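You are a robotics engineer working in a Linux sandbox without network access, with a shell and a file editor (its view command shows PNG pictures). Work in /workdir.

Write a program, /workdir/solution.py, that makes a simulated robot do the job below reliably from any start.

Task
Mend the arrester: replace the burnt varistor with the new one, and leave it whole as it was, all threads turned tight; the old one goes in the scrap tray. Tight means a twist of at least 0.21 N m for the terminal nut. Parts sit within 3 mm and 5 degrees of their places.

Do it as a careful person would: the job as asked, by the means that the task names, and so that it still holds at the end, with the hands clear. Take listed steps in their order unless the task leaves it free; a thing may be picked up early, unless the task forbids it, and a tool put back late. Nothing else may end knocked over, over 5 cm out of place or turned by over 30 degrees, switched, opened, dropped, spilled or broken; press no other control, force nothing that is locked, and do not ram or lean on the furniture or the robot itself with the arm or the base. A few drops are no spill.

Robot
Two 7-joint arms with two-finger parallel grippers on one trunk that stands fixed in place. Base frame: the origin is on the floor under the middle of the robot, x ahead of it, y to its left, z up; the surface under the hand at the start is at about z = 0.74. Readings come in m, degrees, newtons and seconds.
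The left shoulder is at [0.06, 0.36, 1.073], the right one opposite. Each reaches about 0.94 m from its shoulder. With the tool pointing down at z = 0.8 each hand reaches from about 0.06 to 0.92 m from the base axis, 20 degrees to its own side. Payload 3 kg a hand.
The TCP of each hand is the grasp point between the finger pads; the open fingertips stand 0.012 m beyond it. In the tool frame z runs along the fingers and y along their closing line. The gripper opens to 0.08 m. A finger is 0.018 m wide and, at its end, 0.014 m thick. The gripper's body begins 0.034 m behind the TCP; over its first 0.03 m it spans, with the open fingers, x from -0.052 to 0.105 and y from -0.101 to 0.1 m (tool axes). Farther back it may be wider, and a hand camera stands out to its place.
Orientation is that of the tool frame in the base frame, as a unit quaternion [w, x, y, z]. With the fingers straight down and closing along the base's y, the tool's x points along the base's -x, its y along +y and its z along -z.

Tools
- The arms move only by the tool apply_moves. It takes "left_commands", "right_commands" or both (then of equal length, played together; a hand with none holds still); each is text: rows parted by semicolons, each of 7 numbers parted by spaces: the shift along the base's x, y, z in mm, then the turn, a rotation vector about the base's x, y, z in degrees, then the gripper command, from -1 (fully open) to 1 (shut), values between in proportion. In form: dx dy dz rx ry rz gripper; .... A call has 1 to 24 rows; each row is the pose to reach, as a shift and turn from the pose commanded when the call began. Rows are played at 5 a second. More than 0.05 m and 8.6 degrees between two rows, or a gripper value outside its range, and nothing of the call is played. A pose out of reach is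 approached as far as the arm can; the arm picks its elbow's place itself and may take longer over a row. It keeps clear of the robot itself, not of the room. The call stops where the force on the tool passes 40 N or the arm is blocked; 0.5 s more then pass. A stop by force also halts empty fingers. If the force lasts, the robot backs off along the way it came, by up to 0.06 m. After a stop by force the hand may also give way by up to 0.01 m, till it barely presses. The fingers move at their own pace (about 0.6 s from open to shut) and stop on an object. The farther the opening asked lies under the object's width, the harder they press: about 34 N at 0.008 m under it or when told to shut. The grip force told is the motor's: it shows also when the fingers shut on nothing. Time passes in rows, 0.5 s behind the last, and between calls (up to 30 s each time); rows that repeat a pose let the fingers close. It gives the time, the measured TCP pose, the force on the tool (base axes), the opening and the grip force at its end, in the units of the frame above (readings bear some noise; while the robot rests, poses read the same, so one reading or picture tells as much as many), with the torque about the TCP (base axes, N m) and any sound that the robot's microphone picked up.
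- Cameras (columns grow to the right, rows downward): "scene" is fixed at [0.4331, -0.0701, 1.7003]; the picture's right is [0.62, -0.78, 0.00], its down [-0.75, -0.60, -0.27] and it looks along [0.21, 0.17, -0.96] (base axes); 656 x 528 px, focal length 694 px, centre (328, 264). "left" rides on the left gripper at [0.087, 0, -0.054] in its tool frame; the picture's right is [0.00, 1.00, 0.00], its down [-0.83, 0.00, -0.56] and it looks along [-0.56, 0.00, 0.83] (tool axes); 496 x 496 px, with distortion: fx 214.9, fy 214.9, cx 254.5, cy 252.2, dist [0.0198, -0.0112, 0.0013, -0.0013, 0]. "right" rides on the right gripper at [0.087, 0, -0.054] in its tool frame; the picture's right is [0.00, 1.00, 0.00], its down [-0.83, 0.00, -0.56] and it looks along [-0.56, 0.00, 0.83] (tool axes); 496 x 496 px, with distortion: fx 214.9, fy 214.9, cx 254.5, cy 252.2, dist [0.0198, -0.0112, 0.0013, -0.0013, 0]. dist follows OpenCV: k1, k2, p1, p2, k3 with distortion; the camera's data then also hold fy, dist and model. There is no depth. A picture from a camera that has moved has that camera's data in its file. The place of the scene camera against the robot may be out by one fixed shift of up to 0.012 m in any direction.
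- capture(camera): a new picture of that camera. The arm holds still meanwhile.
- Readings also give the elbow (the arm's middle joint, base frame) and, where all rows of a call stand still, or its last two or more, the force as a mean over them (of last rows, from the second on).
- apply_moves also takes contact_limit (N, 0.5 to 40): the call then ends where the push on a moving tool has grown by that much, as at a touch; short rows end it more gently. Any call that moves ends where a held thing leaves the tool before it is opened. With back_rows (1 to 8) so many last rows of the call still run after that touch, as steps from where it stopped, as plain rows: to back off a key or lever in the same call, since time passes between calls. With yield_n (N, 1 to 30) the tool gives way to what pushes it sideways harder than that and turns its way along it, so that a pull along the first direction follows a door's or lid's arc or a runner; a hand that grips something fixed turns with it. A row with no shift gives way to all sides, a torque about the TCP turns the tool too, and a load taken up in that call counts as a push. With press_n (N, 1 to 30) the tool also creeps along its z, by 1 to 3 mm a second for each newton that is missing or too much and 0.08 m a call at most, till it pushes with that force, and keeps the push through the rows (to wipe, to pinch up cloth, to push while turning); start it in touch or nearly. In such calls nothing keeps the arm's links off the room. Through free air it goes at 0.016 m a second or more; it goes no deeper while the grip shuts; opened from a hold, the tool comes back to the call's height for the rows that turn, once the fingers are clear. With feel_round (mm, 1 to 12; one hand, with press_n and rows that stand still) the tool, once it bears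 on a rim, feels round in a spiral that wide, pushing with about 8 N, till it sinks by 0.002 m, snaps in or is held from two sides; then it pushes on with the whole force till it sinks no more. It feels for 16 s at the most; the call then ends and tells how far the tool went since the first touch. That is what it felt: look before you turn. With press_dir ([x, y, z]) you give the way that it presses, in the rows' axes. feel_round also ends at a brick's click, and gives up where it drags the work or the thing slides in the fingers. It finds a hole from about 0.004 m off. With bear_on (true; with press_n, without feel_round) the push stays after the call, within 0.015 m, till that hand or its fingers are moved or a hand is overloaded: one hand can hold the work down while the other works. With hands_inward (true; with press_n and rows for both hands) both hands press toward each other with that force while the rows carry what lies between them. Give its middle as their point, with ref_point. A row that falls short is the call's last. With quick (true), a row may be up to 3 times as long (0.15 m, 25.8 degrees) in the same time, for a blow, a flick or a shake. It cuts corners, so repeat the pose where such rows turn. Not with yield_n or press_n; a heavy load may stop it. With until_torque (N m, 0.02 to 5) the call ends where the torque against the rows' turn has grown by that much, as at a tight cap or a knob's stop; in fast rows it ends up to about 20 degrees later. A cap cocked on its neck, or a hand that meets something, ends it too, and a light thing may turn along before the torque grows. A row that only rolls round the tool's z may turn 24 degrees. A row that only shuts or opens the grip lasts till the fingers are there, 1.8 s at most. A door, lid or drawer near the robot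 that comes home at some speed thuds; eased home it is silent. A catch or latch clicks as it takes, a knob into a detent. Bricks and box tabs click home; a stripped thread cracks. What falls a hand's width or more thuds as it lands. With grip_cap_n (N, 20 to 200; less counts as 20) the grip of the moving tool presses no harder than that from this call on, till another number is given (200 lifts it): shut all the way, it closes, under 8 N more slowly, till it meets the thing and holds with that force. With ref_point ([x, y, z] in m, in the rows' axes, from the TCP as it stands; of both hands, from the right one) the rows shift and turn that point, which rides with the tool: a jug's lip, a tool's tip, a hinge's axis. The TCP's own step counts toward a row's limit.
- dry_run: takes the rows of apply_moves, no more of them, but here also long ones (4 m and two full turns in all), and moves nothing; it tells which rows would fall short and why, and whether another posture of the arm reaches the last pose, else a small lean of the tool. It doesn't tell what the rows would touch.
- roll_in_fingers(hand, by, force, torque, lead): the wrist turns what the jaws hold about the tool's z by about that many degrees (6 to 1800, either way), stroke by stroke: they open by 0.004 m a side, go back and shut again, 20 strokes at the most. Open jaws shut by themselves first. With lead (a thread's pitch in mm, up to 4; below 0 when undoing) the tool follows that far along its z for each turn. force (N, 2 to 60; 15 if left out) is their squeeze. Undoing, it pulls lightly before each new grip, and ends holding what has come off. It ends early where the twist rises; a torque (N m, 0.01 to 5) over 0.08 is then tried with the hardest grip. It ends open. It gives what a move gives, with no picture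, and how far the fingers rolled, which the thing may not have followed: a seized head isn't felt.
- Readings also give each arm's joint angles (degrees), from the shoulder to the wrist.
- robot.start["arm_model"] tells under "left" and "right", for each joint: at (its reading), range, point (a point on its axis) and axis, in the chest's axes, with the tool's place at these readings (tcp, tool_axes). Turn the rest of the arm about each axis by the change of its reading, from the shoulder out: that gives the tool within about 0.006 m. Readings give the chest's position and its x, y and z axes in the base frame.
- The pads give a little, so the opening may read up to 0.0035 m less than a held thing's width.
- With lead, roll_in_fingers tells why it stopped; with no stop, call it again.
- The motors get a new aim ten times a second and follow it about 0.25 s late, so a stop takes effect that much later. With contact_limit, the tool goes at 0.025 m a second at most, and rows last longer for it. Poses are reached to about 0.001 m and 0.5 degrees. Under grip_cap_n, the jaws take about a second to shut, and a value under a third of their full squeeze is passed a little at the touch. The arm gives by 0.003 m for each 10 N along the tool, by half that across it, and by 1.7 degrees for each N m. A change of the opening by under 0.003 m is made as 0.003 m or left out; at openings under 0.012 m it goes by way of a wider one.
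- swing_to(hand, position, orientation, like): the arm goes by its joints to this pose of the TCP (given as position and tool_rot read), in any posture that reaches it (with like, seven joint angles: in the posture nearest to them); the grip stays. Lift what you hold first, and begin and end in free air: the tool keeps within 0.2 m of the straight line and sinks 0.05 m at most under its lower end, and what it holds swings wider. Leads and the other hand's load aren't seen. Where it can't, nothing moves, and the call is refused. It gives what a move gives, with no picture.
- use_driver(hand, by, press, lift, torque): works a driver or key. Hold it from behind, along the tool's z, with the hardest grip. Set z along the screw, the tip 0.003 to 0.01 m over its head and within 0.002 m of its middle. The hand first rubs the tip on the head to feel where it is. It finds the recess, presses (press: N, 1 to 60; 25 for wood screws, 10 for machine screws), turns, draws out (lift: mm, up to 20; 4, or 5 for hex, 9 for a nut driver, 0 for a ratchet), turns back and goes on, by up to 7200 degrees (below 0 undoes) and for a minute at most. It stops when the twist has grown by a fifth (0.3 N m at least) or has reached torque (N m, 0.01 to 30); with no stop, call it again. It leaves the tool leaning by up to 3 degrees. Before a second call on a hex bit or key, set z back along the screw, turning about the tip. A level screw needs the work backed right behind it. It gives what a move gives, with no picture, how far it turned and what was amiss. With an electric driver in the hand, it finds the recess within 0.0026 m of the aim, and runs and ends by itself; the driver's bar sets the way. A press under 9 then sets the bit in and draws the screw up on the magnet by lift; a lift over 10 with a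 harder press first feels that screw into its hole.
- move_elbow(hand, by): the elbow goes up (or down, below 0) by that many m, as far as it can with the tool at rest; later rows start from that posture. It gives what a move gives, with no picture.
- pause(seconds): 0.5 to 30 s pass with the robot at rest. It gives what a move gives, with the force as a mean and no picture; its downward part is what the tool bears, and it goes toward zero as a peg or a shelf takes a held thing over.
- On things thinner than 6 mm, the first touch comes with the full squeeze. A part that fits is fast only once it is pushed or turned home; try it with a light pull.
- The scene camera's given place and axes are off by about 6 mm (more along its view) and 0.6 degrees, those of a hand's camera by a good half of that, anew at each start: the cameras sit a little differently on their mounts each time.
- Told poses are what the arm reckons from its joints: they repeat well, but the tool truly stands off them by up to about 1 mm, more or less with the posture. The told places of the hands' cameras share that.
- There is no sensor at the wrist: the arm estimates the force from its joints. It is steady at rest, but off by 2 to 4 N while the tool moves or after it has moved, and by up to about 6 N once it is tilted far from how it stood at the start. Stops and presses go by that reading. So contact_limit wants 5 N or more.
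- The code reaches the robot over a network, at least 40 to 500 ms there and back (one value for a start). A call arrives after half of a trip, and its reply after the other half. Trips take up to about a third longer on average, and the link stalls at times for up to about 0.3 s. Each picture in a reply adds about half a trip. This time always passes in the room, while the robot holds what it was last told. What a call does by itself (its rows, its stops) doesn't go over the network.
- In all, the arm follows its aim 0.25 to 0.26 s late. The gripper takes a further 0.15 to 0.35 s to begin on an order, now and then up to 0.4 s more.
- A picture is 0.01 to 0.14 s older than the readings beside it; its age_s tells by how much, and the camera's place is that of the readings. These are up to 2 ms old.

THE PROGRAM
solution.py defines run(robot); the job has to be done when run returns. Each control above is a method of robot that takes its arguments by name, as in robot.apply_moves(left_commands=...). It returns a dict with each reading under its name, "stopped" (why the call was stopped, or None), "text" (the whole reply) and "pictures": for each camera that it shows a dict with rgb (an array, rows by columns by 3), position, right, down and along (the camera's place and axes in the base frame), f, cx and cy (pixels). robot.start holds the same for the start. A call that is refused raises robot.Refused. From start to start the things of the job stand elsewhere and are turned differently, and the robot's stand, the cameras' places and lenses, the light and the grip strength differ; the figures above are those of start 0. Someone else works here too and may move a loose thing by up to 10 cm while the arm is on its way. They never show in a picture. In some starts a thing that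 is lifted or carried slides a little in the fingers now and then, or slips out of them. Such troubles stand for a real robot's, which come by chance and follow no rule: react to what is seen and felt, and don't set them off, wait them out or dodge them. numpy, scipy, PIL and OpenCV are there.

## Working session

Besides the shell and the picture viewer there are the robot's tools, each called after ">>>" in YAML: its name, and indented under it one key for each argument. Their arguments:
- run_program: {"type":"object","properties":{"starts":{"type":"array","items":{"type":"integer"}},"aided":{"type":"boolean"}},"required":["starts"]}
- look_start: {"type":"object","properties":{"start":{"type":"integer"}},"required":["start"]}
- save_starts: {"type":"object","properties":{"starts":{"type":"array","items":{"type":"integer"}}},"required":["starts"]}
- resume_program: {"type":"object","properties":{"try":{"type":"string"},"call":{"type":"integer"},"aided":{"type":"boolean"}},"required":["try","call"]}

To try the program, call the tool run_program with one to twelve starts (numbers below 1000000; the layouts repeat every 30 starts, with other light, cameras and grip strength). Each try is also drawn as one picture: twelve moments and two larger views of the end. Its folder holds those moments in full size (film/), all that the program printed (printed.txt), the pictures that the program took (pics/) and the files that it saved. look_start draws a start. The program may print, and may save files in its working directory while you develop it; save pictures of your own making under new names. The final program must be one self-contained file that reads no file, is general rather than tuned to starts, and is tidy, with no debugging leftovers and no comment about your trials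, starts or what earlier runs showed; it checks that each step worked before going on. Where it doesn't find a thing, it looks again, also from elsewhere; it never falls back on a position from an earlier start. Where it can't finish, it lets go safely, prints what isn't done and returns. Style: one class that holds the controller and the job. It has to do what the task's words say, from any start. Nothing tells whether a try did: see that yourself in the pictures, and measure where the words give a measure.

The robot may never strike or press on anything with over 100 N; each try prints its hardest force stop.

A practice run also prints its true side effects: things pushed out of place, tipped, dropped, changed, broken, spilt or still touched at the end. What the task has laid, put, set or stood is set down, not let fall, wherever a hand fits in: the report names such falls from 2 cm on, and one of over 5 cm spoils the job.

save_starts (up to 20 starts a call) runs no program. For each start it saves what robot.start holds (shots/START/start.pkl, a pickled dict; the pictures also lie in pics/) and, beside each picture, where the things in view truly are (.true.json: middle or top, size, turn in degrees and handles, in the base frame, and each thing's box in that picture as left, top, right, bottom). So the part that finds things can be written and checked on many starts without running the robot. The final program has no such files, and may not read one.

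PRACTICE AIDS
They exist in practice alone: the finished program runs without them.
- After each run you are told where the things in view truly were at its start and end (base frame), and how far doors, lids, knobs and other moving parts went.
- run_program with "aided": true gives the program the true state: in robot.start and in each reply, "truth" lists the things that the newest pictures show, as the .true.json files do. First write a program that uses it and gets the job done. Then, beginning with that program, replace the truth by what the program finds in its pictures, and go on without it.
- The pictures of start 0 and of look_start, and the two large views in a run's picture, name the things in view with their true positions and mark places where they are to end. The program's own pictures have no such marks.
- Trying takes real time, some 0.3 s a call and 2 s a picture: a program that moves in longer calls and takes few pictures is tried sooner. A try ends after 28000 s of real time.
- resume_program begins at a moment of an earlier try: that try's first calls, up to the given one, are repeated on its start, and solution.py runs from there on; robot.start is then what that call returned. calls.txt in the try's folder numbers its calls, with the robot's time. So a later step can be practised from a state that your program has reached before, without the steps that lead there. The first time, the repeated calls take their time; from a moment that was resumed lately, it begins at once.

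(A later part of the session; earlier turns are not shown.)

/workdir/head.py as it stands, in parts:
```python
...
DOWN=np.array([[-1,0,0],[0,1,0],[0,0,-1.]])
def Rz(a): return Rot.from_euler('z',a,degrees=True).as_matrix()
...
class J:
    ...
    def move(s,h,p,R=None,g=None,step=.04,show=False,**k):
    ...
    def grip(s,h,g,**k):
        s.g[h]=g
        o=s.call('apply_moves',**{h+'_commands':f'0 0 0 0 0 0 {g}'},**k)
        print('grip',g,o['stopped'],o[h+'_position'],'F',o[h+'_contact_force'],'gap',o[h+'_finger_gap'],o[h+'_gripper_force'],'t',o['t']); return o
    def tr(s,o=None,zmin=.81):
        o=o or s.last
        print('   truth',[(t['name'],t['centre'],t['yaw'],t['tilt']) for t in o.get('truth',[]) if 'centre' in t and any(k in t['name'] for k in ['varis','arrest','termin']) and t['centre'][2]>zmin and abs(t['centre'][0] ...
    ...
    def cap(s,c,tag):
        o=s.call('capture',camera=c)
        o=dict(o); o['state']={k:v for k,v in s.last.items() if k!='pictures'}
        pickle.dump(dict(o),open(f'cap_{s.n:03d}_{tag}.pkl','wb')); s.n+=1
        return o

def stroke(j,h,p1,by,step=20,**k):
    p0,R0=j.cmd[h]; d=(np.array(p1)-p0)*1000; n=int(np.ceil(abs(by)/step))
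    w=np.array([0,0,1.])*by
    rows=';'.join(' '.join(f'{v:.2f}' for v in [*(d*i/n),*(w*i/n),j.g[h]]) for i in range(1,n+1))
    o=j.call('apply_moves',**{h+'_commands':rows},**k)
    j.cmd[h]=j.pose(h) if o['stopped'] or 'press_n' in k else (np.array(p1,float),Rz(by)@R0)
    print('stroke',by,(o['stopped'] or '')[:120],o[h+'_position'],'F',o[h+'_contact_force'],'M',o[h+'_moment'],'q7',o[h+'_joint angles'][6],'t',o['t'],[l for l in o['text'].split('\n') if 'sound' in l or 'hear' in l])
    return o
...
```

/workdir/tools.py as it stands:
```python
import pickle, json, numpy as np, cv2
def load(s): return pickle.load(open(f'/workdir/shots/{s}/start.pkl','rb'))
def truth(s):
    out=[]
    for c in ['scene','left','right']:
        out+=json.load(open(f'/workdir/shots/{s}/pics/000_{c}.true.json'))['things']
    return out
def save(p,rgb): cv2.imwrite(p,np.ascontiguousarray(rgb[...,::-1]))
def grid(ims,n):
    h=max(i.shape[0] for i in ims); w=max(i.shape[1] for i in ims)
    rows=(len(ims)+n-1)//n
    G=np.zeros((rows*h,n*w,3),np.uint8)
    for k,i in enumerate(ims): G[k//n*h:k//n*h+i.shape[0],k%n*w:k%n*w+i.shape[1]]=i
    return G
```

```bash
cd /workdir; sed -n '/OFFSET/,$p' runs/010_start0/printed.txt | sed "s/('varistor', [^)]*), *//g; s/stopped in row [0-9]* (left hand): //; s/the force on the tool changed.*the c /TOUCH /; s/left_tool_rot[^|]*|//; s/left_moment[^|]*|//; s/; the commanded pose is now the measured one//" | cut -c1-300 | head -n 52
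```

```text
OFFSET (0, 0)
move [0.7   0.08  0.965] err [-0.7 -0.5 -0.1]  F [1.3, -0.2, -0.6] gap 0.0462 t 275.1
move [0.7  0.08 0.85] err [-0.1  0.   7.2] the force on the tool changed by as much as was asked; the  F [0.6, 0.8, -1.1] gap 0.0462 t 280.4
   truth [('arrester housing', [0.701, 0.08, 0.816], -124.0, 0)]
move [0.6999 0.08   0.98  ] err [-0.6 -0.5  0. ]  F [-0.6, -0.4, -2.8] gap 0.0462 t 284.1
OFFSET (0.002, 0)
move [0.702 0.08  0.965] err [-0.4 -0.3  0.5]  F [-1.1, -0.9, -0.7] gap 0.0462 t 285.2
move [0.702 0.08  0.85 ] err [-0.3 -0.5 20.5] the force on the tool changed by as much as was asked; the  F [0.7, -0.9, -0.7] gap 0.0462 t 290.2
   truth [('arrester housing', [0.703, 0.079, 0.829], -124.0, 0)]
   t: 293.8 | left_position: [0.6999, 0.0801, 0.8572] |  left_contact_force: [-0.1, 0.3, -0.5] |  left_finger_gap: 0.0462 | the left tool went since the first touch: [-0.0018, 0.0006, -0.0133] | it sank and bears again, or is held from two sides
   truth [('arrester housing', [0.701, 0.08, 0.816], -124.0, 0)]
move [0.6999 0.0801 0.98  ] err [ 0.1  0.1 -0.1]  F [0.5, 1.0, -3.8] gap 0.0462 t 297.5
OFFSET (0, 0.003)
move [0.7   0.083 0.965] err [ 0.1 -0.1 -0.6]  F [0.8, 0.8, -0.6] gap 0.0462 t 298.6
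move [0.7   0.083 0.85 ] err [-0.5 -1.4 19.3] the force on the tool changed by as much as was asked; the  F [-1.7, -3.1, -1.3] gap 0.0462 t 303.6
   truth [('arrester housing', [0.7, 0.082, 0.828], -124.0, 0)]
   t: 307.2 | left_position: [0.6989, 0.0808, 0.8572] |  left_contact_force: [-1.0, -1.4, 0.9] |  left_finger_gap: 0.0462 | the left tool went since the first touch: [-0.001, -0.0009, -0.0127] | it sank and bears again, or is held from two sides
   truth [('arrester housing', [0.7, 0.08, 0.816], -124.0, 0)]
move [0.6989 0.0808 0.98  ] err [ 0.2  0.3 -0.8]  F [-1.3, -1.1, -3.5] gap 0.0462 t 311.0
OFFSET (-0.003, -0.003)
move [0.697 0.077 0.965] err [-0.1  0.3 -0.5]  F [-0.6, 0.3, -0.6] gap 0.0462 t 312.1
move [0.697 0.077 0.85 ] err [ 1.5  0.9 20. ] the force on the tool changed by as much as was asked; the  F [1.7, 1.6, -0.4] gap 0.0462 t 317.1
   truth [('arrester housing', [0.699, 0.078, 0.828], -124.0, 0)]
   t: 321.1 | left_position: [0.6995, 0.0795, 0.857] |  left_contact_force: [0.0, 1.0, -0.4] |  left_finger_gap: 0.0462 | the left tool went since the first touch: [0.0013, 0.0015, -0.0128] | it sank and bears again, or is held from two sides
   truth [('arrester housing', [0.7, 0.079, 0.816], -124.0, 0)]
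grip -1 None [0.6995, 0.0796, 0.8572] F [0.2, 0.7, 1.2] gap 0.0801 0.0 t 322.8
move [0.7  0.08 0.92] err [ 0.1 -0.1 -0.2]  F [-0.1, 1.4, -1.4] gap 0.0801 t 323.9
   truth [('arrester housing', [0.7, 0.079, 0.815], -124.0, 0)]
move [0.579 0.    0.92 ] err [0.6 0.1 0. ]  F [0.9, 1.0, 0.8] gap 0.0479 t 325.8
move [0.579 0.    0.8  ] err [-0.1 -0.1 -0.5]  F [0.4, 0.6, 0.4] gap 0.0479 t 327.9
move [0.579  0.     0.7538] err [0.1 0.4 0.4]  F [-0.2, -1.3, 0.7] gap 0.0479 t 330.7
grip 1 None [0.5791, 0.0004, 0.7541] F [-0.4, -1.2, 0.8] gap 0.0311 34.2 t 332.5
move [0.579 0.    0.905] err [-0.1  0.1  0.1]  F [-0.1, -0.7, -0.5] gap 0.0311 t 334.0
move [0.7   0.08  0.905] err [ 0.1  0.2 -0.1]  F [-0.3, -0.7, -0.7] gap 0.0311 t 335.9
   truth [('arrester housing', [0.7, 0.079, 0.815], -124.0, 0), ('terminal nut', [0.7, 0.081, 0.9], -99.0, 0)]
OFFSET (0, 0)
move [0.7   0.08  0.895] err [0.1 0.1 0.5]  F [-0.6, 0.0, 0.1] gap 0.0311 t 337.4
move [0.7  0.08 0.88] err [ 0.1 -0.1  9.9] TOUCH F [-0.4, -0.7, 0.9] gap 0.0311 t 339.6
   truth [('arrester housing', [0.7, 0.079, 0.815], -124.0, 0), ('terminal nut', [0.7, 0.08, 0.885], -99.0, 0)]
   t: 344.1 | left_position: [0.7001, 0.0799, 0.8899] |  left_contact_force: [-0.7, -0.7, 1.8] |  left_finger_gap: 0.0311 | the left tool went since the first touch: [0.0, 0.0, 0.0] | it sank and bears again, or is held from two sides
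   truth [('arrester housing', [0.7, 0.079, 0.815], -124.0, 0), ('terminal nut', [0.7, 0.08, 0.885], -99.0, 0)]
move [0.7001 0.0799 0.9   ] err [ 0.6  0.1 -0.1]  F [1.3, 0.7, -0.3] gap 0.0311 t 346.6
OFFSET (0.001, 0)
move [0.701 0.08  0.895] err [ 0.6  0.5 -0.5]  F [0.2, 0.6, 0.4] gap 0.0311 t 347.5
move [0.701 0.08  0.88 ] err [ 1.1  0.1 10.6] TOUCH F [0.5, 0.8, 1.4] gap 0.0311 t 350.1
   truth [('arrester housing', [0.7, 0.079, 0.815], -124.0, 0), ('terminal nut', [0.7, 0.078, 0.886], -105.0, 6)]
   t: 355.3 | left_position: [0.7018, 0.0817, 0.8896] |  left_contact_force: [1.0, -0.8, 2.0] |  left_finger_gap: 0.0311 | the left tool went since the first touch: [0.0001, 0.0017, -0.0015] | it sank and bears again, or is held from two sides
   truth [('arrester housing', [0.7, 0.079, 0.815], -124.0, 0), ('terminal nut', [0.7, 0.08, 0.885], -103.0, 0)]
move [0.7018 0.0817 0.9   ] err [0.5 0.2 0.3]  F [-1.1, -0.3, -1.5] gap 0.0311 t 357.6
OFFSET (0, 0.002)
move [0.7   0.082 0.895] err [ 0.   0.5 -0.7]  F [-0.5, -0.1, 0.2] gap 0.0311 t 358.5
move [0.7   0.082 0.88 ] err [ 1.3 -0.6 10.5] TOUCH F [0.9, -1.1, 0.5] gap 0.0311 t 360.7
```

```bash
cd /workdir
tail -n 1 runs/010_start0/calls.txt; cat head.py > solution.py; cat >> solution.py <<'E'
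def run(robot):
    j=J(robot); ax=np.array([.7,.08]); L='left'; j.g[L]=1
    z=.8895
    j.grip(L,.1); j.move(L,[*ax,z],Rz(45)@DOWN)
    for k in range(8):
        j.grip(L,1); z-=.001; stroke(j,L,[*ax,z],-240); j.tr(j.cap(L,'t'),zmin=.87)
        j.grip(L,.1); stroke(j,L,[*ax,z],240)
    j.grip(L,1)
    for k in range(24):
        z-=.0015/36; o=stroke(j,L,[*ax,z],-10,step=5); j.tr(j.cap(L,'t'),zmin=.87)
        if abs(o['left_moment'][2])>.6: break
E
```

```text
207 374.9 s apply_moves
```

>>> resume_program:
  try: "runs/010_start0"
  call: 207
  aided: true

```text
start 0: the program ran to its end; ended at 499 s after 91 calls; force stops 1, the hardest at 40 N; side effects: arr nut is still touched; picture: runs/011_start0/film.png
truly, at the start (base frame, m): varistor middle [0.677, 0.212, 0.751], turned 163.0 degrees; arrester housing middle [0.7, 0.08, 0.815], turned -90.0 degrees; terminal nut middle [0.7, 0.08, 0.876], turned -90.0 degrees; scrap tray top [0.679, -0.126, 0.743], turned -114.0 degrees; tail resistor middle [0.705, -0.32, 0.787], turned -75.0 degrees; blue capacitor middle [0.79, -0.32, 0.787], turned -102.0 degrees; connecting cup middle [0.62, -0.32, 0.757], turned -98.0 degrees; scrap tray middle [0.679, -0.126, 0.757], turned -114.0 degrees; support insulator middle [0.79, -0.4, 0.787], turned -82.0 degrees; connecting cup middle [0.62, -0.4, 0.757], turned -70.0 degrees; connecting cup middle [0.705, -0.4, 0.757], turned -105.0 degrees; yellow capacitor middle [0.79, -0.48, 0.787], turned -95.0 degrees; connecting cup middle [0.62, -0.48, 0.757], turned -90.0 degrees; connecting cup middle [0.705, -0.48, 0.757], turned -80.0 degrees
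truly, at the end (base frame, m): arrester housing middle [0.7, 0.079, 0.815], turned -124.0 degrees; terminal nut middle [0.7, 0.08, 0.876], turned 5.0 degrees; burnt varistor middle [0.665, -0.109, 0.754], turned -90.0 degrees; scrap tray top [0.679, -0.126, 0.743], turned -114.0 degrees; leaflet middle [0.921, 0.029, 0.873], turned -96.0 degrees; scrap tray middle [0.679, -0.126, 0.757], turned -114.0 degrees; connecting cup middle [0.62, -0.32, 0.757], turned -98.0 degrees; connecting cup middle [0.62, -0.4, 0.757], turned -70.0 degrees; tail resistor middle [0.705, -0.32, 0.787], turned -75.0 degrees; connecting cup middle [0.62, -0.48, 0.757], turned -90.0 degrees; connecting cup middle [0.705, -0.4, 0.757], turned -105.0 degrees; blue capacitor middle [0.79, -0.32, 0.787], turned -102.0 degrees; connecting cup middle [0.705, -0.48, 0.757], turned -80.0 degrees; support insulator middle [0.79, -0.4, 0.787], turned -82.0 degrees; yellow capacitor middle [0.79, -0.48, 0.787], turned -95.0 degrees; dome nut middle [0.58, 0.48, 0.752], turned -90.0 degrees
[0.7, 0.08, 0.876], 49.0, 0)]
stroke -10  [0.7003, 0.0797, 0.8811] F [2.3, -0.4, -1.1] M [-0.09, 0.23, 0.0] q7 -16.7 t 476.4 []
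   truth [('terminal nut', [0.7, 0.08, 0.876], 38.0, 0)]
stroke -10  [0.7002, 0.0797, 0.881] F [-0.4, -1.8, 0.4] M [0.03, -0.18, 0.0] q7 -26.0 t 477.9 []
   truth [('terminal nut', [0.7, 0.08, 0.876], 28.0, 0)]
stroke -10  [0.7002, 0.0797, 0.881] F [2.1, -0.3, -1.1] M [-0.19, 0.13, 0.03] q7 -35.1 t 479.4 []
   truth [('terminal nut', [0.7, 0.08, 0.876], 18.0, 0)]
stroke -10  [0.7001, 0.0797, 0.8809] F [0.0, 0.2, 0.5] M [-0.1, -0.09, 0.3] q7 -43.7 t 480.8 []
   truth [('terminal nut', [0.7, 0.08, 0.876], 9.0, 0)]
stroke -10  [0.7002, 0.0788, 0.8813] F [-0.2, -4.4, 0.8] M [0.05, 0.12, 0.34] q7 -52.8 t 482.3 []
   truth [('terminal nut', [0.7, 0.08, 0.876], 6.0, 0)]
stroke -10  [0.7003, 0.0798, 0.8813] F [-3.8, -0.7, 1.2] M [-0.05, 0.0, 0.37] q7 -62.0 t 483.9 []
   truth [('terminal nut', [0.7, 0.08, 0.876], 6.0, 0)]
stroke -10  [0.7004, 0.0803, 0.8815] F [-0.8, -1.0, 0.8] M [0.03, 0.03, 0.45] q7 -71.2 t 485.4 []
   truth [('terminal nut', [0.7, 0.08, 0.876], 6.0, 0)]
stroke -10  [0.7002, 0.0799, 0.8815] F [-3.5, -0.3, 1.6] M [-0.05, 0.02, 0.19] q7 -80.6 t 486.9 []
   truth [('terminal nut', [0.7, 0.08, 0.876], 6.0, 0)]
stroke -10  [0.7004, 0.0805, 0.8817] F [-1.0, -0.4, 0.5] M [-0.05, -0.08, 0.34] q7 -89.2 t 488.4 []
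   truth [('terminal nut', [0.7, 0.08, 0.876], 6.0, 0)]
stroke -10  [0.7002, 0.0802, 0.8818] F [-1.0, -0.1, 1.9] M [0.1, 0.18, 0.07] q7 -99.0 t 489.8 []
   truth [('terminal nut', [0.7, 0.08, 0.876], 6.0, 0)]
stroke -10  [0.7004, 0.0803, 0.8818] F [1.0, -0.6, -0.3] M [0.17, 0.05, 0.47] q7 -107.6 t 491.3 []
   truth [('terminal nut', [0.7, 0.08, 0.876], 6.0, 0)]
stroke -10  [0.7, 0.08, 0.8818] F [-0.7, -0.3, 1.3] M [-0.15, -0.12, 0.24] q7 -116.9 t 492.8 []
   truth [('terminal nut', [0.7, 0.08, 0.876], 6.0, 0)]
stroke -10  [0.7001, 0.0801, 0.8818] F [-1.8, -2.1, -0.1] M [0.02, -0.06, 0.35] q7 -126.4 t 494.2 []
   truth [('terminal nut', [0.7, 0.08, 0.876], 6.0, 0)]
stroke -10  [0.7007, 0.0801, 0.8819] F [1.0, -1.8, 0.0] M [0.08, 0.12, 0.37] q7 -135.8 t 495.7 []
   truth [('terminal nut', [0.7, 0.08, 0.876], 6.0, 0)]
stroke -10  [0.7006, 0.08, 0.8819] F [-0.8, -2.6, 0.9] M [0.16, -0.16, 0.26] q7 -144.9 t 497.2 []
   truth [('terminal nut', [0.7, 0.08, 0.876], 6.0, 0)]
stroke -10  [0.7007, 0.0798, 0.8818] F [-2.2, 0.3, 0.1] M [-0.03, -0.16, 0.35] q7 -154.1 t 498.8 []
   truth [('terminal nut', [0.7, 0.08, 0.876], 5.0, 0)]
```

```bash
cd /workdir; grep -v "^grip\|stroke 240" runs/011_start0/printed.txt | sed "s/truth ..'terminal nut',//" | paste - - | cut -c1-200 | head -n 40
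```

```text
move [0.7    0.08   0.8895] err [0.6 0.  0.3]  F [-0.9, -0.5, -0.3] gap 0.0364 t 385.2	stroke -240  [0.7, 0.0802, 0.8883] F [-1.6, -0.4, 0.9] M [-0.07, 0.02, -0.01] q7 -154.9 t 389.7 []
    [0.7, 0.08, 0.884], 12.0, 0)]	stroke -240  [0.6995, 0.0802, 0.8874] F [-5.0, 1.4, 1.4] M [-0.16, 0.01, -0.01] q7 -155.0 t 399.4 []
    [0.7, 0.08, 0.883], 132.0, 0)]	stroke -240  [0.6996, 0.0802, 0.8868] F [-5.3, 1.2, 1.5] M [-0.11, 0.05, -0.05] q7 -155.0 t 409.0 []
    [0.7, 0.08, 0.882], -109.0, 0)]	stroke -240  [0.6994, 0.0804, 0.8855] F [-5.7, 1.6, 2.4] M [-0.21, -0.06, -0.04] q7 -154.9 t 418.9 []
    [0.7, 0.08, 0.881], 11.0, 0)]	stroke -240  [0.6998, 0.08, 0.8848] F [-5.1, 2.2, 3.3] M [-0.22, 0.07, -0.12] q7 -154.9 t 428.9 []
    [0.7, 0.08, 0.88], 130.0, 0)]	stroke -240  [0.6999, 0.0803, 0.8834] F [0.5, 1.2, 0.1] M [-0.08, 0.03, -0.07] q7 -154.5 t 438.9 []
    [0.7, 0.08, 0.879], -111.0, 0)]	stroke -240  [0.6999, 0.0802, 0.8823] F [1.0, -0.3, 1.4] M [-0.17, 0.18, 0.06] q7 -154.5 t 447.9 []
    [0.7, 0.08, 0.878], 9.0, 0)]	stroke -240  [0.6997, 0.0803, 0.8817] F [-3.8, 1.8, 2.3] M [0.07, 0.06, -0.02] q7 -154.7 t 457.3 []
    [0.7, 0.08, 0.877], 129.0, 0)]	stroke -10  [0.7004, 0.0801, 0.8816] F [-1.3, 0.4, 2.2] M [-0.07, -0.03, 0.05] q7 56.5 t 464.8 []
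    [0.7, 0.08, 0.877], 119.0, 0)]	stroke -10  [0.7004, 0.08, 0.8816] F [-1.3, 1.2, 0.4] M [-0.13, 0.11, -0.05] q7 47.3 t 466.2 []
    [0.7, 0.08, 0.877], 109.0, 0)]	stroke -10  [0.7005, 0.08, 0.8815] F [-2.8, 0.1, 1.3] M [-0.03, -0.11, 0.14] q7 38.3 t 467.7 []
    [0.7, 0.08, 0.876], 99.0, 0)]	stroke -10  [0.7005, 0.0799, 0.8815] F [1.5, -1.4, 0.5] M [0.02, 0.13, -0.07] q7 29.0 t 469.1 []
    [0.7, 0.08, 0.876], 89.0, 0)]	stroke -10  [0.7004, 0.08, 0.8812] F [0.1, 0.0, 1.0] M [-0.06, 0.25, 0.04] q7 19.6 t 470.6 []
    [0.7, 0.08, 0.876], 78.0, 0)]	stroke -10  [0.7004, 0.0799, 0.8812] F [-1.2, -1.0, 1.6] M [-0.03, 0.1, 0.09] q7 10.7 t 472.0 []
    [0.7, 0.08, 0.876], 69.0, 0)]	stroke -10  [0.7004, 0.0798, 0.8811] F [0.2, -0.2, 0.5] M [-0.12, 0.13, 0.03] q7 1.4 t 473.5 []
    [0.7, 0.08, 0.876], 59.0, 0)]	stroke -10  [0.7003, 0.0798, 0.8811] F [-1.7, 0.0, 1.6] M [-0.02, -0.17, -0.1] q7 -7.6 t 475.0 []
    [0.7, 0.08, 0.876], 49.0, 0)]	stroke -10  [0.7003, 0.0797, 0.8811] F [2.3, -0.4, -1.1] M [-0.09, 0.23, 0.0] q7 -16.7 t 476.4 []
    [0.7, 0.08, 0.876], 38.0, 0)]	stroke -10  [0.7002, 0.0797, 0.881] F [-0.4, -1.8, 0.4] M [0.03, -0.18, 0.0] q7 -26.0 t 477.9 []
    [0.7, 0.08, 0.876], 28.0, 0)]	stroke -10  [0.7002, 0.0797, 0.881] F [2.1, -0.3, -1.1] M [-0.19, 0.13, 0.03] q7 -35.1 t 479.4 []
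    [0.7, 0.08, 0.876], 18.0, 0)]	stroke -10  [0.7001, 0.0797, 0.8809] F [0.0, 0.2, 0.5] M [-0.1, -0.09, 0.3] q7 -43.7 t 480.8 []
    [0.7, 0.08, 0.876], 9.0, 0)]	stroke -10  [0.7002, 0.0788, 0.8813] F [-0.2, -4.4, 0.8] M [0.05, 0.12, 0.34] q7 -52.8 t 482.3 []
    [0.7, 0.08, 0.876], 6.0, 0)]	stroke -10  [0.7003, 0.0798, 0.8813] F [-3.8, -0.7, 1.2] M [-0.05, 0.0, 0.37] q7 -62.0 t 483.9 []
    [0.7, 0.08, 0.876], 6.0, 0)]	stroke -10  [0.7004, 0.0803, 0.8815] F [-0.8, -1.0, 0.8] M [0.03, 0.03, 0.45] q7 -71.2 t 485.4 []
    [0.7, 0.08, 0.876], 6.0, 0)]	stroke -10  [0.7002, 0.0799, 0.8815] F [-3.5, -0.3, 1.6] M [-0.05, 0.02, 0.19] q7 -80.6 t 486.9 []
    [0.7, 0.08, 0.876], 6.0, 0)]	stroke -10  [0.7004, 0.0805, 0.8817] F [-1.0, -0.4, 0.5] M [-0.05, -0.08, 0.34] q7 -89.2 t 488.4 []
    [0.7, 0.08, 0.876], 6.0, 0)]	stroke -10  [0.7002, 0.0802, 0.8818] F [-1.0, -0.1, 1.9] M [0.1, 0.18, 0.07] q7 -99.0 t 489.8 []
    [0.7, 0.08, 0.876], 6.0, 0)]	stroke -10  [0.7004, 0.0803, 0.8818] F [1.0, -0.6, -0.3] M [0.17, 0.05, 0.47] q7 -107.6 t 491.3 []
    [0.7, 0.08, 0.876], 6.0, 0)]	stroke -10  [0.7, 0.08, 0.8818] F [-0.7, -0.3, 1.3] M [-0.15, -0.12, 0.24] q7 -116.9 t 492.8 []
    [0.7, 0.08, 0.876], 6.0, 0)]	stroke -10  [0.7001, 0.0801, 0.8818] F [-1.8, -2.1, -0.1] M [0.02, -0.06, 0.35] q7 -126.4 t 494.2 []
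    [0.7, 0.08, 0.876], 6.0, 0)]	stroke -10  [0.7007, 0.0801, 0.8819] F [1.0, -1.8, 0.0] M [0.08, 0.12, 0.37] q7 -135.8 t 495.7 []
    [0.7, 0.08, 0.876], 6.0, 0)]	stroke -10  [0.7006, 0.08, 0.8819] F [-0.8, -2.6, 0.9] M [0.16, -0.16, 0.26] q7 -144.9 t 497.2 []
    [0.7, 0.08, 0.876], 6.0, 0)]	stroke -10  [0.7007, 0.0798, 0.8818] F [-2.2, 0.3, 0.1] M [-0.03, -0.16, 0.35] q7 -154.1 t 498.8 []
    [0.7, 0.08, 0.876], 5.0, 0)]	
```

```bash
cd /workdir && head -n 4 runs/011_start0/printed.txt | cut -c1-300; grep -c "" runs/011_start0/calls.txt; grep -n "limit\|stopped" runs/011_start0/printed.txt | head -3; sed -n 196,210p runs/011_start0/calls.txt | tr '\n' ';'; python3 - <<'E'
import pickle,numpy as np
for s in range(30):
    d=pickle.load(open(f'/workdir/shots/{s}/start.pkl','rb'))
    p=d['pictures']['left']; r=d['pictures']['right']
    if s<30: print(s,np.round(d['left_position'],2),d['left_tool_rot'],np.round(d['right_position'],2),d['right_tool_rot'],p['f'],p['cx'],p['cy'],p['rgb'].shape[:2],p['dist'][:2]) if s%3==0 else None
E
```

```text
grip 0.1 None [0.6993, 0.0794, 0.8881] F [0.8, 0.4, 0.9] gap 0.0364 0.0 t 384.3
move [0.7    0.08   0.8895] err [0.6 0.  0.3]  F [-0.9, -0.5, -0.3] gap 0.0364 t 385.2
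grip 1 None [0.7003, 0.08, 0.8896] F [-2.1, 0.0, -0.1] gap 0.0311 34.0 t 386.6
stroke -240  [0.7, 0.0802, 0.8883] F [-1.6, -0.4, 0.9] M [-0.07, 0.02, -0.01] q7 -154.9 t 389.7 []
298
196 358.7 s apply_moves;197 360.8 s apply_moves;198 361.1 s capture;199 365.8 s apply_moves;200 366.0 s capture;201 368.1 s apply_moves;202 369.0 s apply_moves;203 371.1 s apply_moves;204 371.3 s capture;205 381.0 s apply_moves;206 381.2 s capture;207 382.9 s apply_moves;208 384.3 s apply_moves;209 385.2 s apply_moves;210 386.6 s apply_moves;0 [0.53 0.23 1.12] [0.0, 0.0, 1.0, 0.0] [ 0.65 -0.25  1.08] [0.001, 0.0, 1.0, 0.0] 214.9 254.5 252.2 (496, 496) [ 0.0198 -0.0112]
3 [0.46 0.26 1.12] [0.0, 0.0, 1.0, 0.0] [ 0.41 -0.06  1.08] [0.0, 0.0, 1.0, 0.0] 214.9 254.5 252.2 (496, 496) [ 0.0198 -0.0112]
6 [0.57 0.22 1.1 ] [0.0, 0.001, 1.0, 0.0] [ 0.62 -0.27  1.1 ] [0.001, 0.0, 1.0, 0.0] 214.9 254.5 252.2 (496, 496) [ 0.0198 -0.0112]
9 [0.67 0.19 1.17] [0.0, 0.0, 1.0, 0.0] [ 0.59 -0.28  1.16] [0.0, 0.0, 1.0, 0.0] 214.9 254.5 252.2 (496, 496) [ 0.0198 -0.0112]
12 [0.55 0.23 1.15] [0.0, 0.001, 1.0, 0.0] [ 0.66 -0.21  1.06] [0.0, 0.001, 1.0, 0.0] 214.9 254.5 252.2 (496, 496) [ 0.0198 -0.0112]
15 [0.51 0.25 1.14] [0.0, 0.001, 1.0, 0.0] [ 0.58 -0.2   1.16] [0.0, 0.001, 1.0, 0.0] 214.9 254.5 252.2 (496, 496) [ 0.0198 -0.0112]
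18 [0.55 0.21 1.12] [0.0, 0.0, 1.0, 0.0] [ 0.49 -0.15  1.1 ] [0.0, 0.001, 1.0, 0.0] 214.9 254.5 252.2 (496, 496) [ 0.0198 -0.0112]
21 [0.42 0.31 1.12] [-0.001, 0.001, 1.0, 0.0] [ 0.68 -0.12  1.11] [0.001, 0.001, 1.0, -0.001] 214.9 254.5 252.2 (496, 496) [ 0.0198 -0.0112]
24 [0.61 0.34 1.09] [0.0, 0.0, 1.0, 0.0] [ 0.52 -0.16  1.17] [0.0, 0.0, 1.0, 0.0] 214.9 254.5 252.2 (496, 496) [ 0.0198 -0.0112]
27 [0.57 0.38 1.08] [0.0, 0.0, 1.0, 0.0] [ 0.59 -0.1   1.17] [0.0, 0.0, 1.0, 0.0] 214.9 254.5 252.2 (496, 496) [ 0.0198 -0.0112]
```

```bash
cd /workdir
python3 -c "
from tools import *
ims=[]
for s in range(30):
    im=load(s)['pictures']['left']['rgb'][::-1,::-1][130:].copy(); cv2.putText(im,str(s),(10,40),0,1.2,(255,255,0),2); ims.append(cv2.resize(im,None,fx=.64,fy=.64,interpolation=cv2.INTER_AREA))
save('v/g0.png',grid(ims,6))
"
```

```text
(no output)
```

View /workdir/v/g0.png

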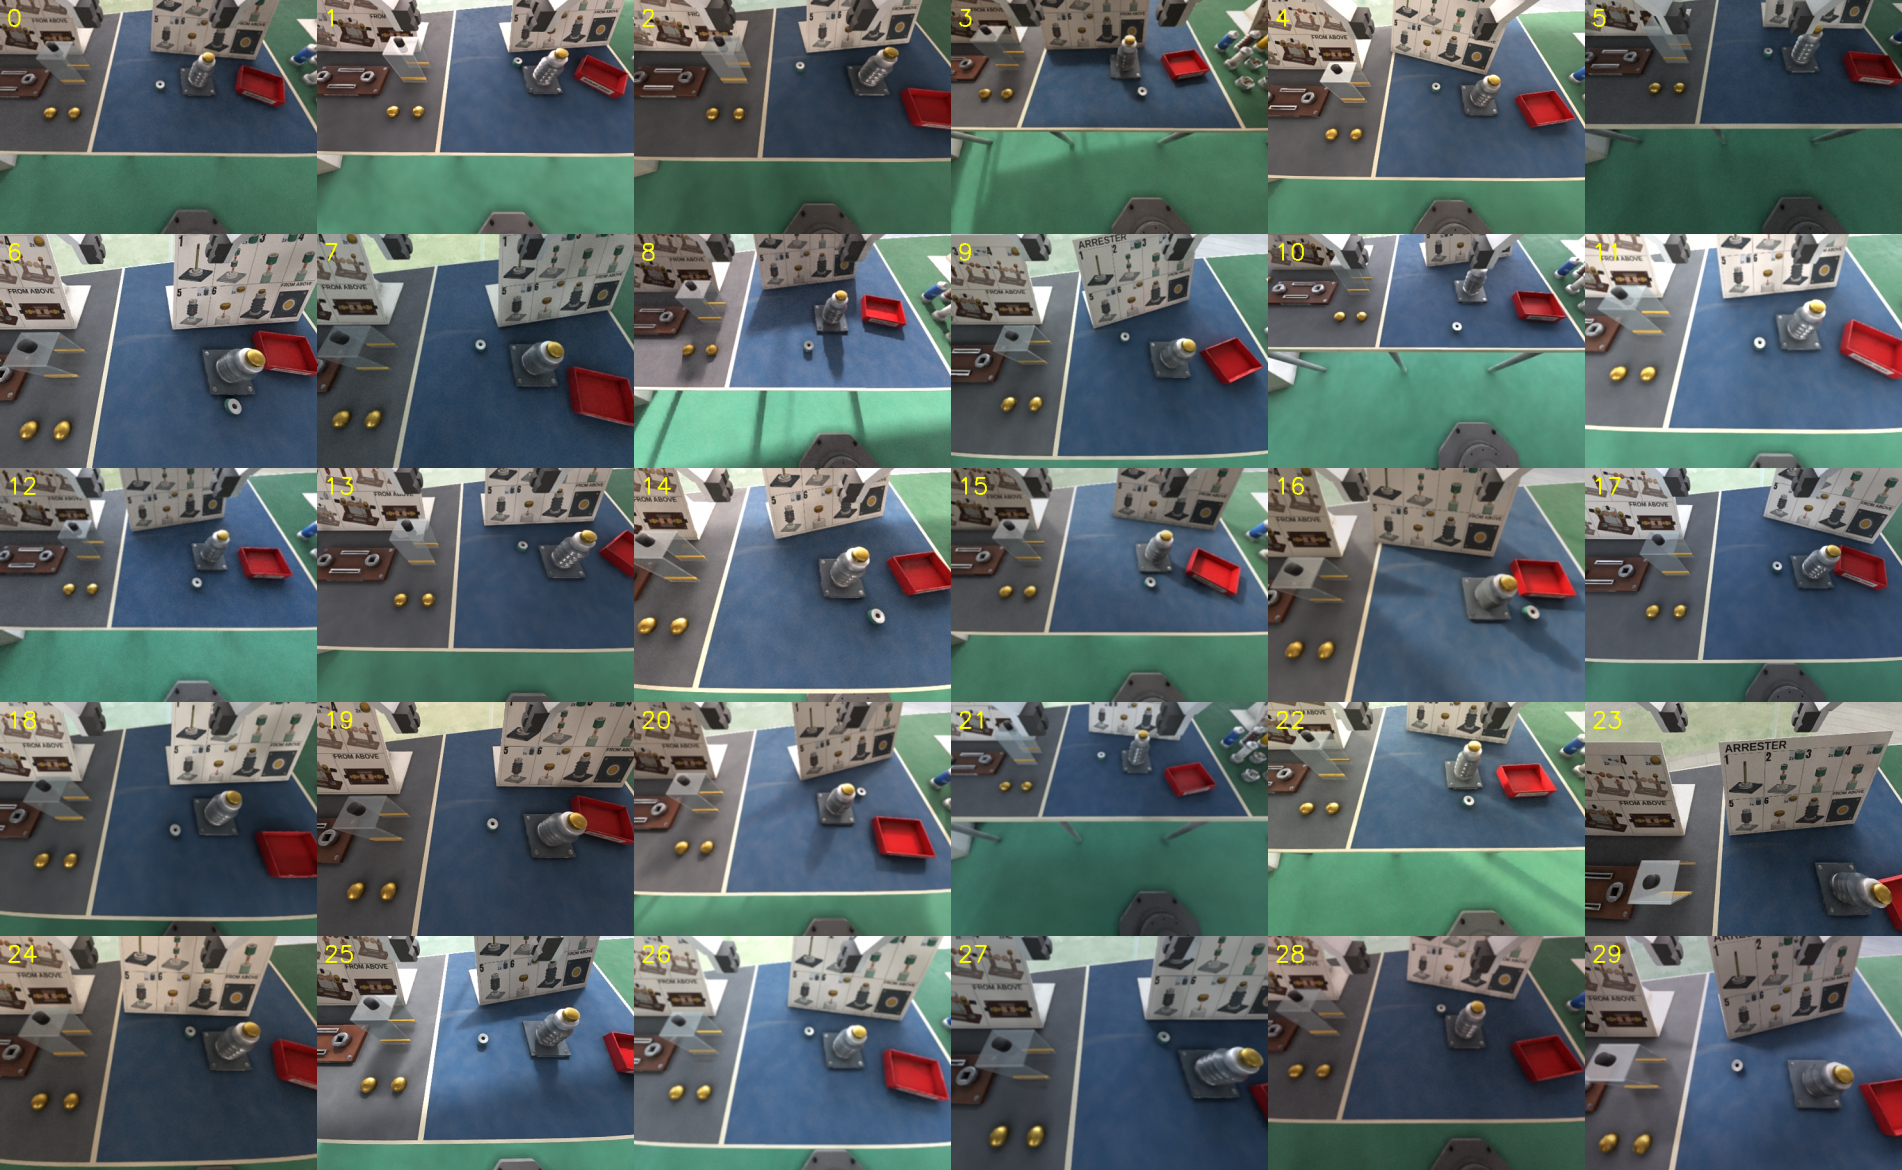

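```bash
cd /workdir && cat > geo.py <<'E'
import numpy as np, cv2, pickle, glob
from types import SimpleNamespace as NS
from scipy.spatial.transform import Rotation as Rot
from scipy.optimize import least_squares
from tools import *
def cap(run,i):
    f=sorted(glob.glob(f'/workdir/runs/{run}*/cap_*.pkl'))[i]; d=pickle.load(open(f,'rb')); return list(d['pictures'].values())[0],d
def mk(p,corr=np.zeros(6)):
    A=np.array([p['right'],p['down'],p['along']]).T; A=Rot.from_matrix(A).as_matrix()
    return NS(rgb=p['rgb'],C=p['position']+A@corr[:3],A=A@Rot.from_rotvec(corr[3:]).as_matrix(),f=p['f'],c=np.array([p['cx'],p['cy']]),dist=p.get('dist',np.zeros(5)))
def proj(v,P):
    q=(np.asarray(P)-v.C)@v.A; x=q[...,0]/q[...,2]; y=q[...,1]/q[...,2]; k1,k2,p1,p2,k3=v.dist
    r=x*x+y*y; g=1+r*(k1+r*(k2+r*k3))
    return np.stack([x*g+2*p1*x*y+p2*(r+2*x*x),y*g+p1*(r+2*y*y)+2*p2*x*y],-1)*v.f+v.c
def ring(c,z,r,n=64):
    a=np.linspace(0,2*np.pi,n,endpoint=False); return np.stack([c[0]+r*np.cos(a),c[1]+r*np.sin(a),np.full(n,z)],1)
def overlay(v,polys,box,k):
    x0,y0,w,h=box
    im=cv2.resize(np.ascontiguousarray(v.rgb[y0:y0+h,x0:x0+w]),None,fx=k,fy=k,interpolation=cv2.INTER_CUBIC)
    for P in polys:
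        uv=(proj(v,P)-[x0,y0]+.5)*k-.5
        for u in uv: cv2.circle(im,(int(round(u[0])),int(round(u[1]))),1,(255,0,255),-1)
    return np.ascontiguousarray(im[::-1,::-1])
E
python3 - <<'E'
from geo import *
from scipy.ndimage import map_coordinates
# joint fit of camera correction and dimensions on stack pictures of start 0 (axis known)
ax=np.array([.7,.08])
pics=[cap('005',14)[0],cap('005',15)[0],cap('005',16)[0],cap('009',1)[0],cap('009',2)[0],cap('009',0)[0]]
def sq(h,z,n=14):
    t=np.linspace(-.85,.85,n)*h; o=np.full(n,h)
    return [np.stack([ax[0]+a,ax[1]+b,np.full(n,z)],1) for a,b in ((o,t),(-o,t),(t,o),(t,-o))]
ims=[]
for p in pics[:4]:
    v=mk(p)
    polys=sq(.055,.752)+[ring(ax,.764,.03),ring(ax,.86,.015),ring(ax,.8762,.005,16)]+[ring(ax+[a,b],.753,.006,12) for a in (-.043,.043) for b in (-.043,.043)]
    ims.append(overlay(v,polys,(160,130,190,270),2.6))
save('v/a.png',grid(ims,4))
E
```

```text
(no output)
```

View /workdir/v/a.png

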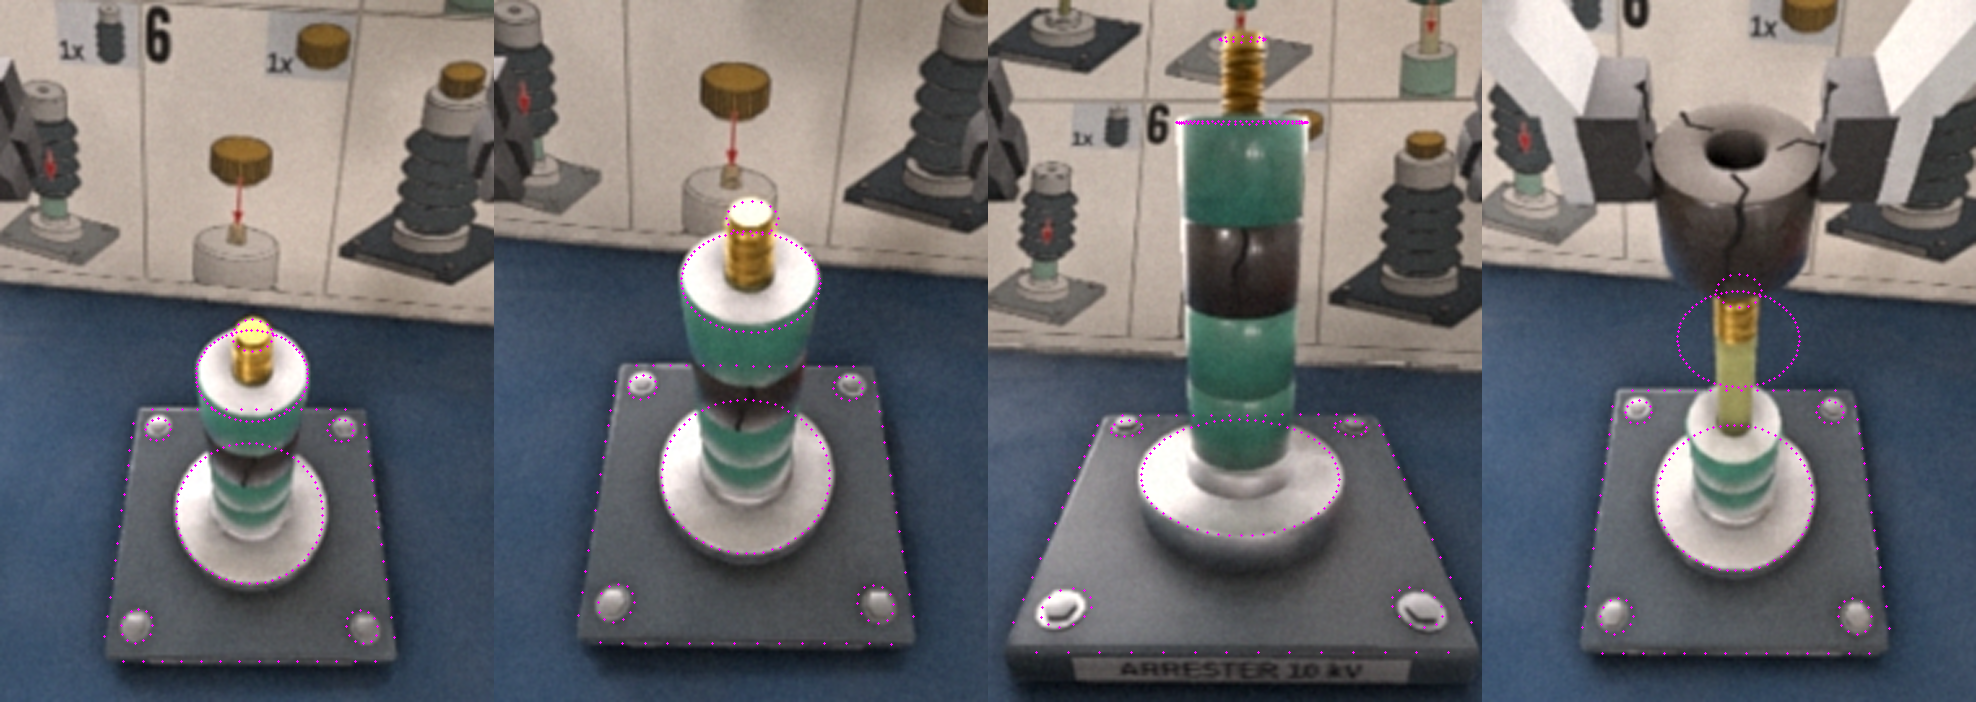

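```bash
cd /workdir && python3 - <<'E'
from geo import *
ax=np.array([.7,.08])
def sil(c,prof): return [ring(c,z,r,48) for z,r in prof]
ims=[]
H=[(0,.022),(.007,.033),(.026,.033),(.045,.033),(.064,.033),(.079,.0235),(.1015,.0235),(.103,.022)]
N=[(0,.011),(.003,.011),(.003,.016),(.0145,.016),(.0165,.0125),(.018,.005)]
p,d=cap('004',14); v=mk(p); ims.append(overlay(v,sil(ax,[(z+.764,r) for z,r in H])+sil(ax,[(z+.8733,r) for z,r in N]),(170,170,170,270),3.2))
p,d=cap('003',6); v=mk(p); ims.append(overlay(v,sil(ax,[(z+.764,r) for z,r in H])+sil(ax,[(z+.867,r) for z,r in N]),(170,130,170,270),3.2))
p,d=cap('009',4); v=mk(p); st=d['state']; q=st['left_tool_rot']; R=Rot.from_quat([*q[1:],q[0]]).as_matrix(); t=np.array(st['left_position']); g=st['left_finger_gap']/2
pts=[]
for s in (-1,1):
    for x in (-.009,.009):
        pts.append(np.array([[x,s*(g+y),z] for y,z in [(0,.012),(0,.003),(0,-.006),(.014,.012),(.007,.012),(.016,-.004),(.026,-.02),(.026,-.034),(.012,-.018),(.0,-.034)]])@R.T+t)
pts.append(np.array([[.018,y,-.034] for y in np.linspace(-.08,.08,30)])@R.T+t)
ims.append(overlay(v,pts+sil([.677,.212],[(.74,.015),(.762,.015),(.762,.0058)]),(190,215,270,270),3.2))
save('v/a.png',np.hstack(ims))
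p,d=cap('009',2); v=mk(p)
c=np.array([.679,-.126]); Rm=Rot.from_euler('z',-114,degrees=True).as_matrix()[:2,:2]
box=np.array([[a,b] for a in np.linspace(-.065,.065,14) for b in (-.05,.05)]+[[a,b] for b in np.linspace(-.05,.05,10) for a in (-.065,.065)])@Rm.T+c
Rb=Rot.from_euler('z',-96,degrees=True).as_matrix()[:2,:2]
def bd(dep,z): return np.c_[np.array([[a,-.0965+dep] for a in np.linspace(-.21,.21,40)])@Rb.T+[.921,.029],np.full(40,z)]
B=[bd(0,.74),bd(.139,1.005),bd(.07,.8725)]
i1=overlay(v,[np.c_[box,np.full(len(box),.775)]]+B,(0,0,496,496),1.3)
p,d=cap('008',0); i2=overlay(mk(p),B,(0,0,496,496),1.3)
i3=overlay(mk(load(0)['pictures']['left']),B,(0,0,496,496),1.3)
a=np.hstack([i1,i2,i3]); b=np.hstack(ims); 
save('v/a.png',grid([b,a],1)[:864+645])
E
```

```text
Traceback (most recent call last):
  File "<stdin>", line 24, in <module>
  File "/workdir/geo.py", line 22, in overlay
    for u in uv: cv2.circle(im,(int(round(u[0])),int(round(u[1]))),1,(255,0,255),-1)
                 ~~~~~~~~~~^^^^^^^^^^^^^^^^^^^^^^^^^^^^^^^^^^^^^^^^^^^^^^^^^^^^^^^^^
cv2.error: OpenCV(4.12.0) :-1: error: (-5:Bad argument) in function 'circle'
> Overload resolution failed:
>  - Can't parse 'center'. Sequence item with index 0 has a wrong type
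>  - Can't parse 'center'. Sequence item with index 0 has a wrong type
```

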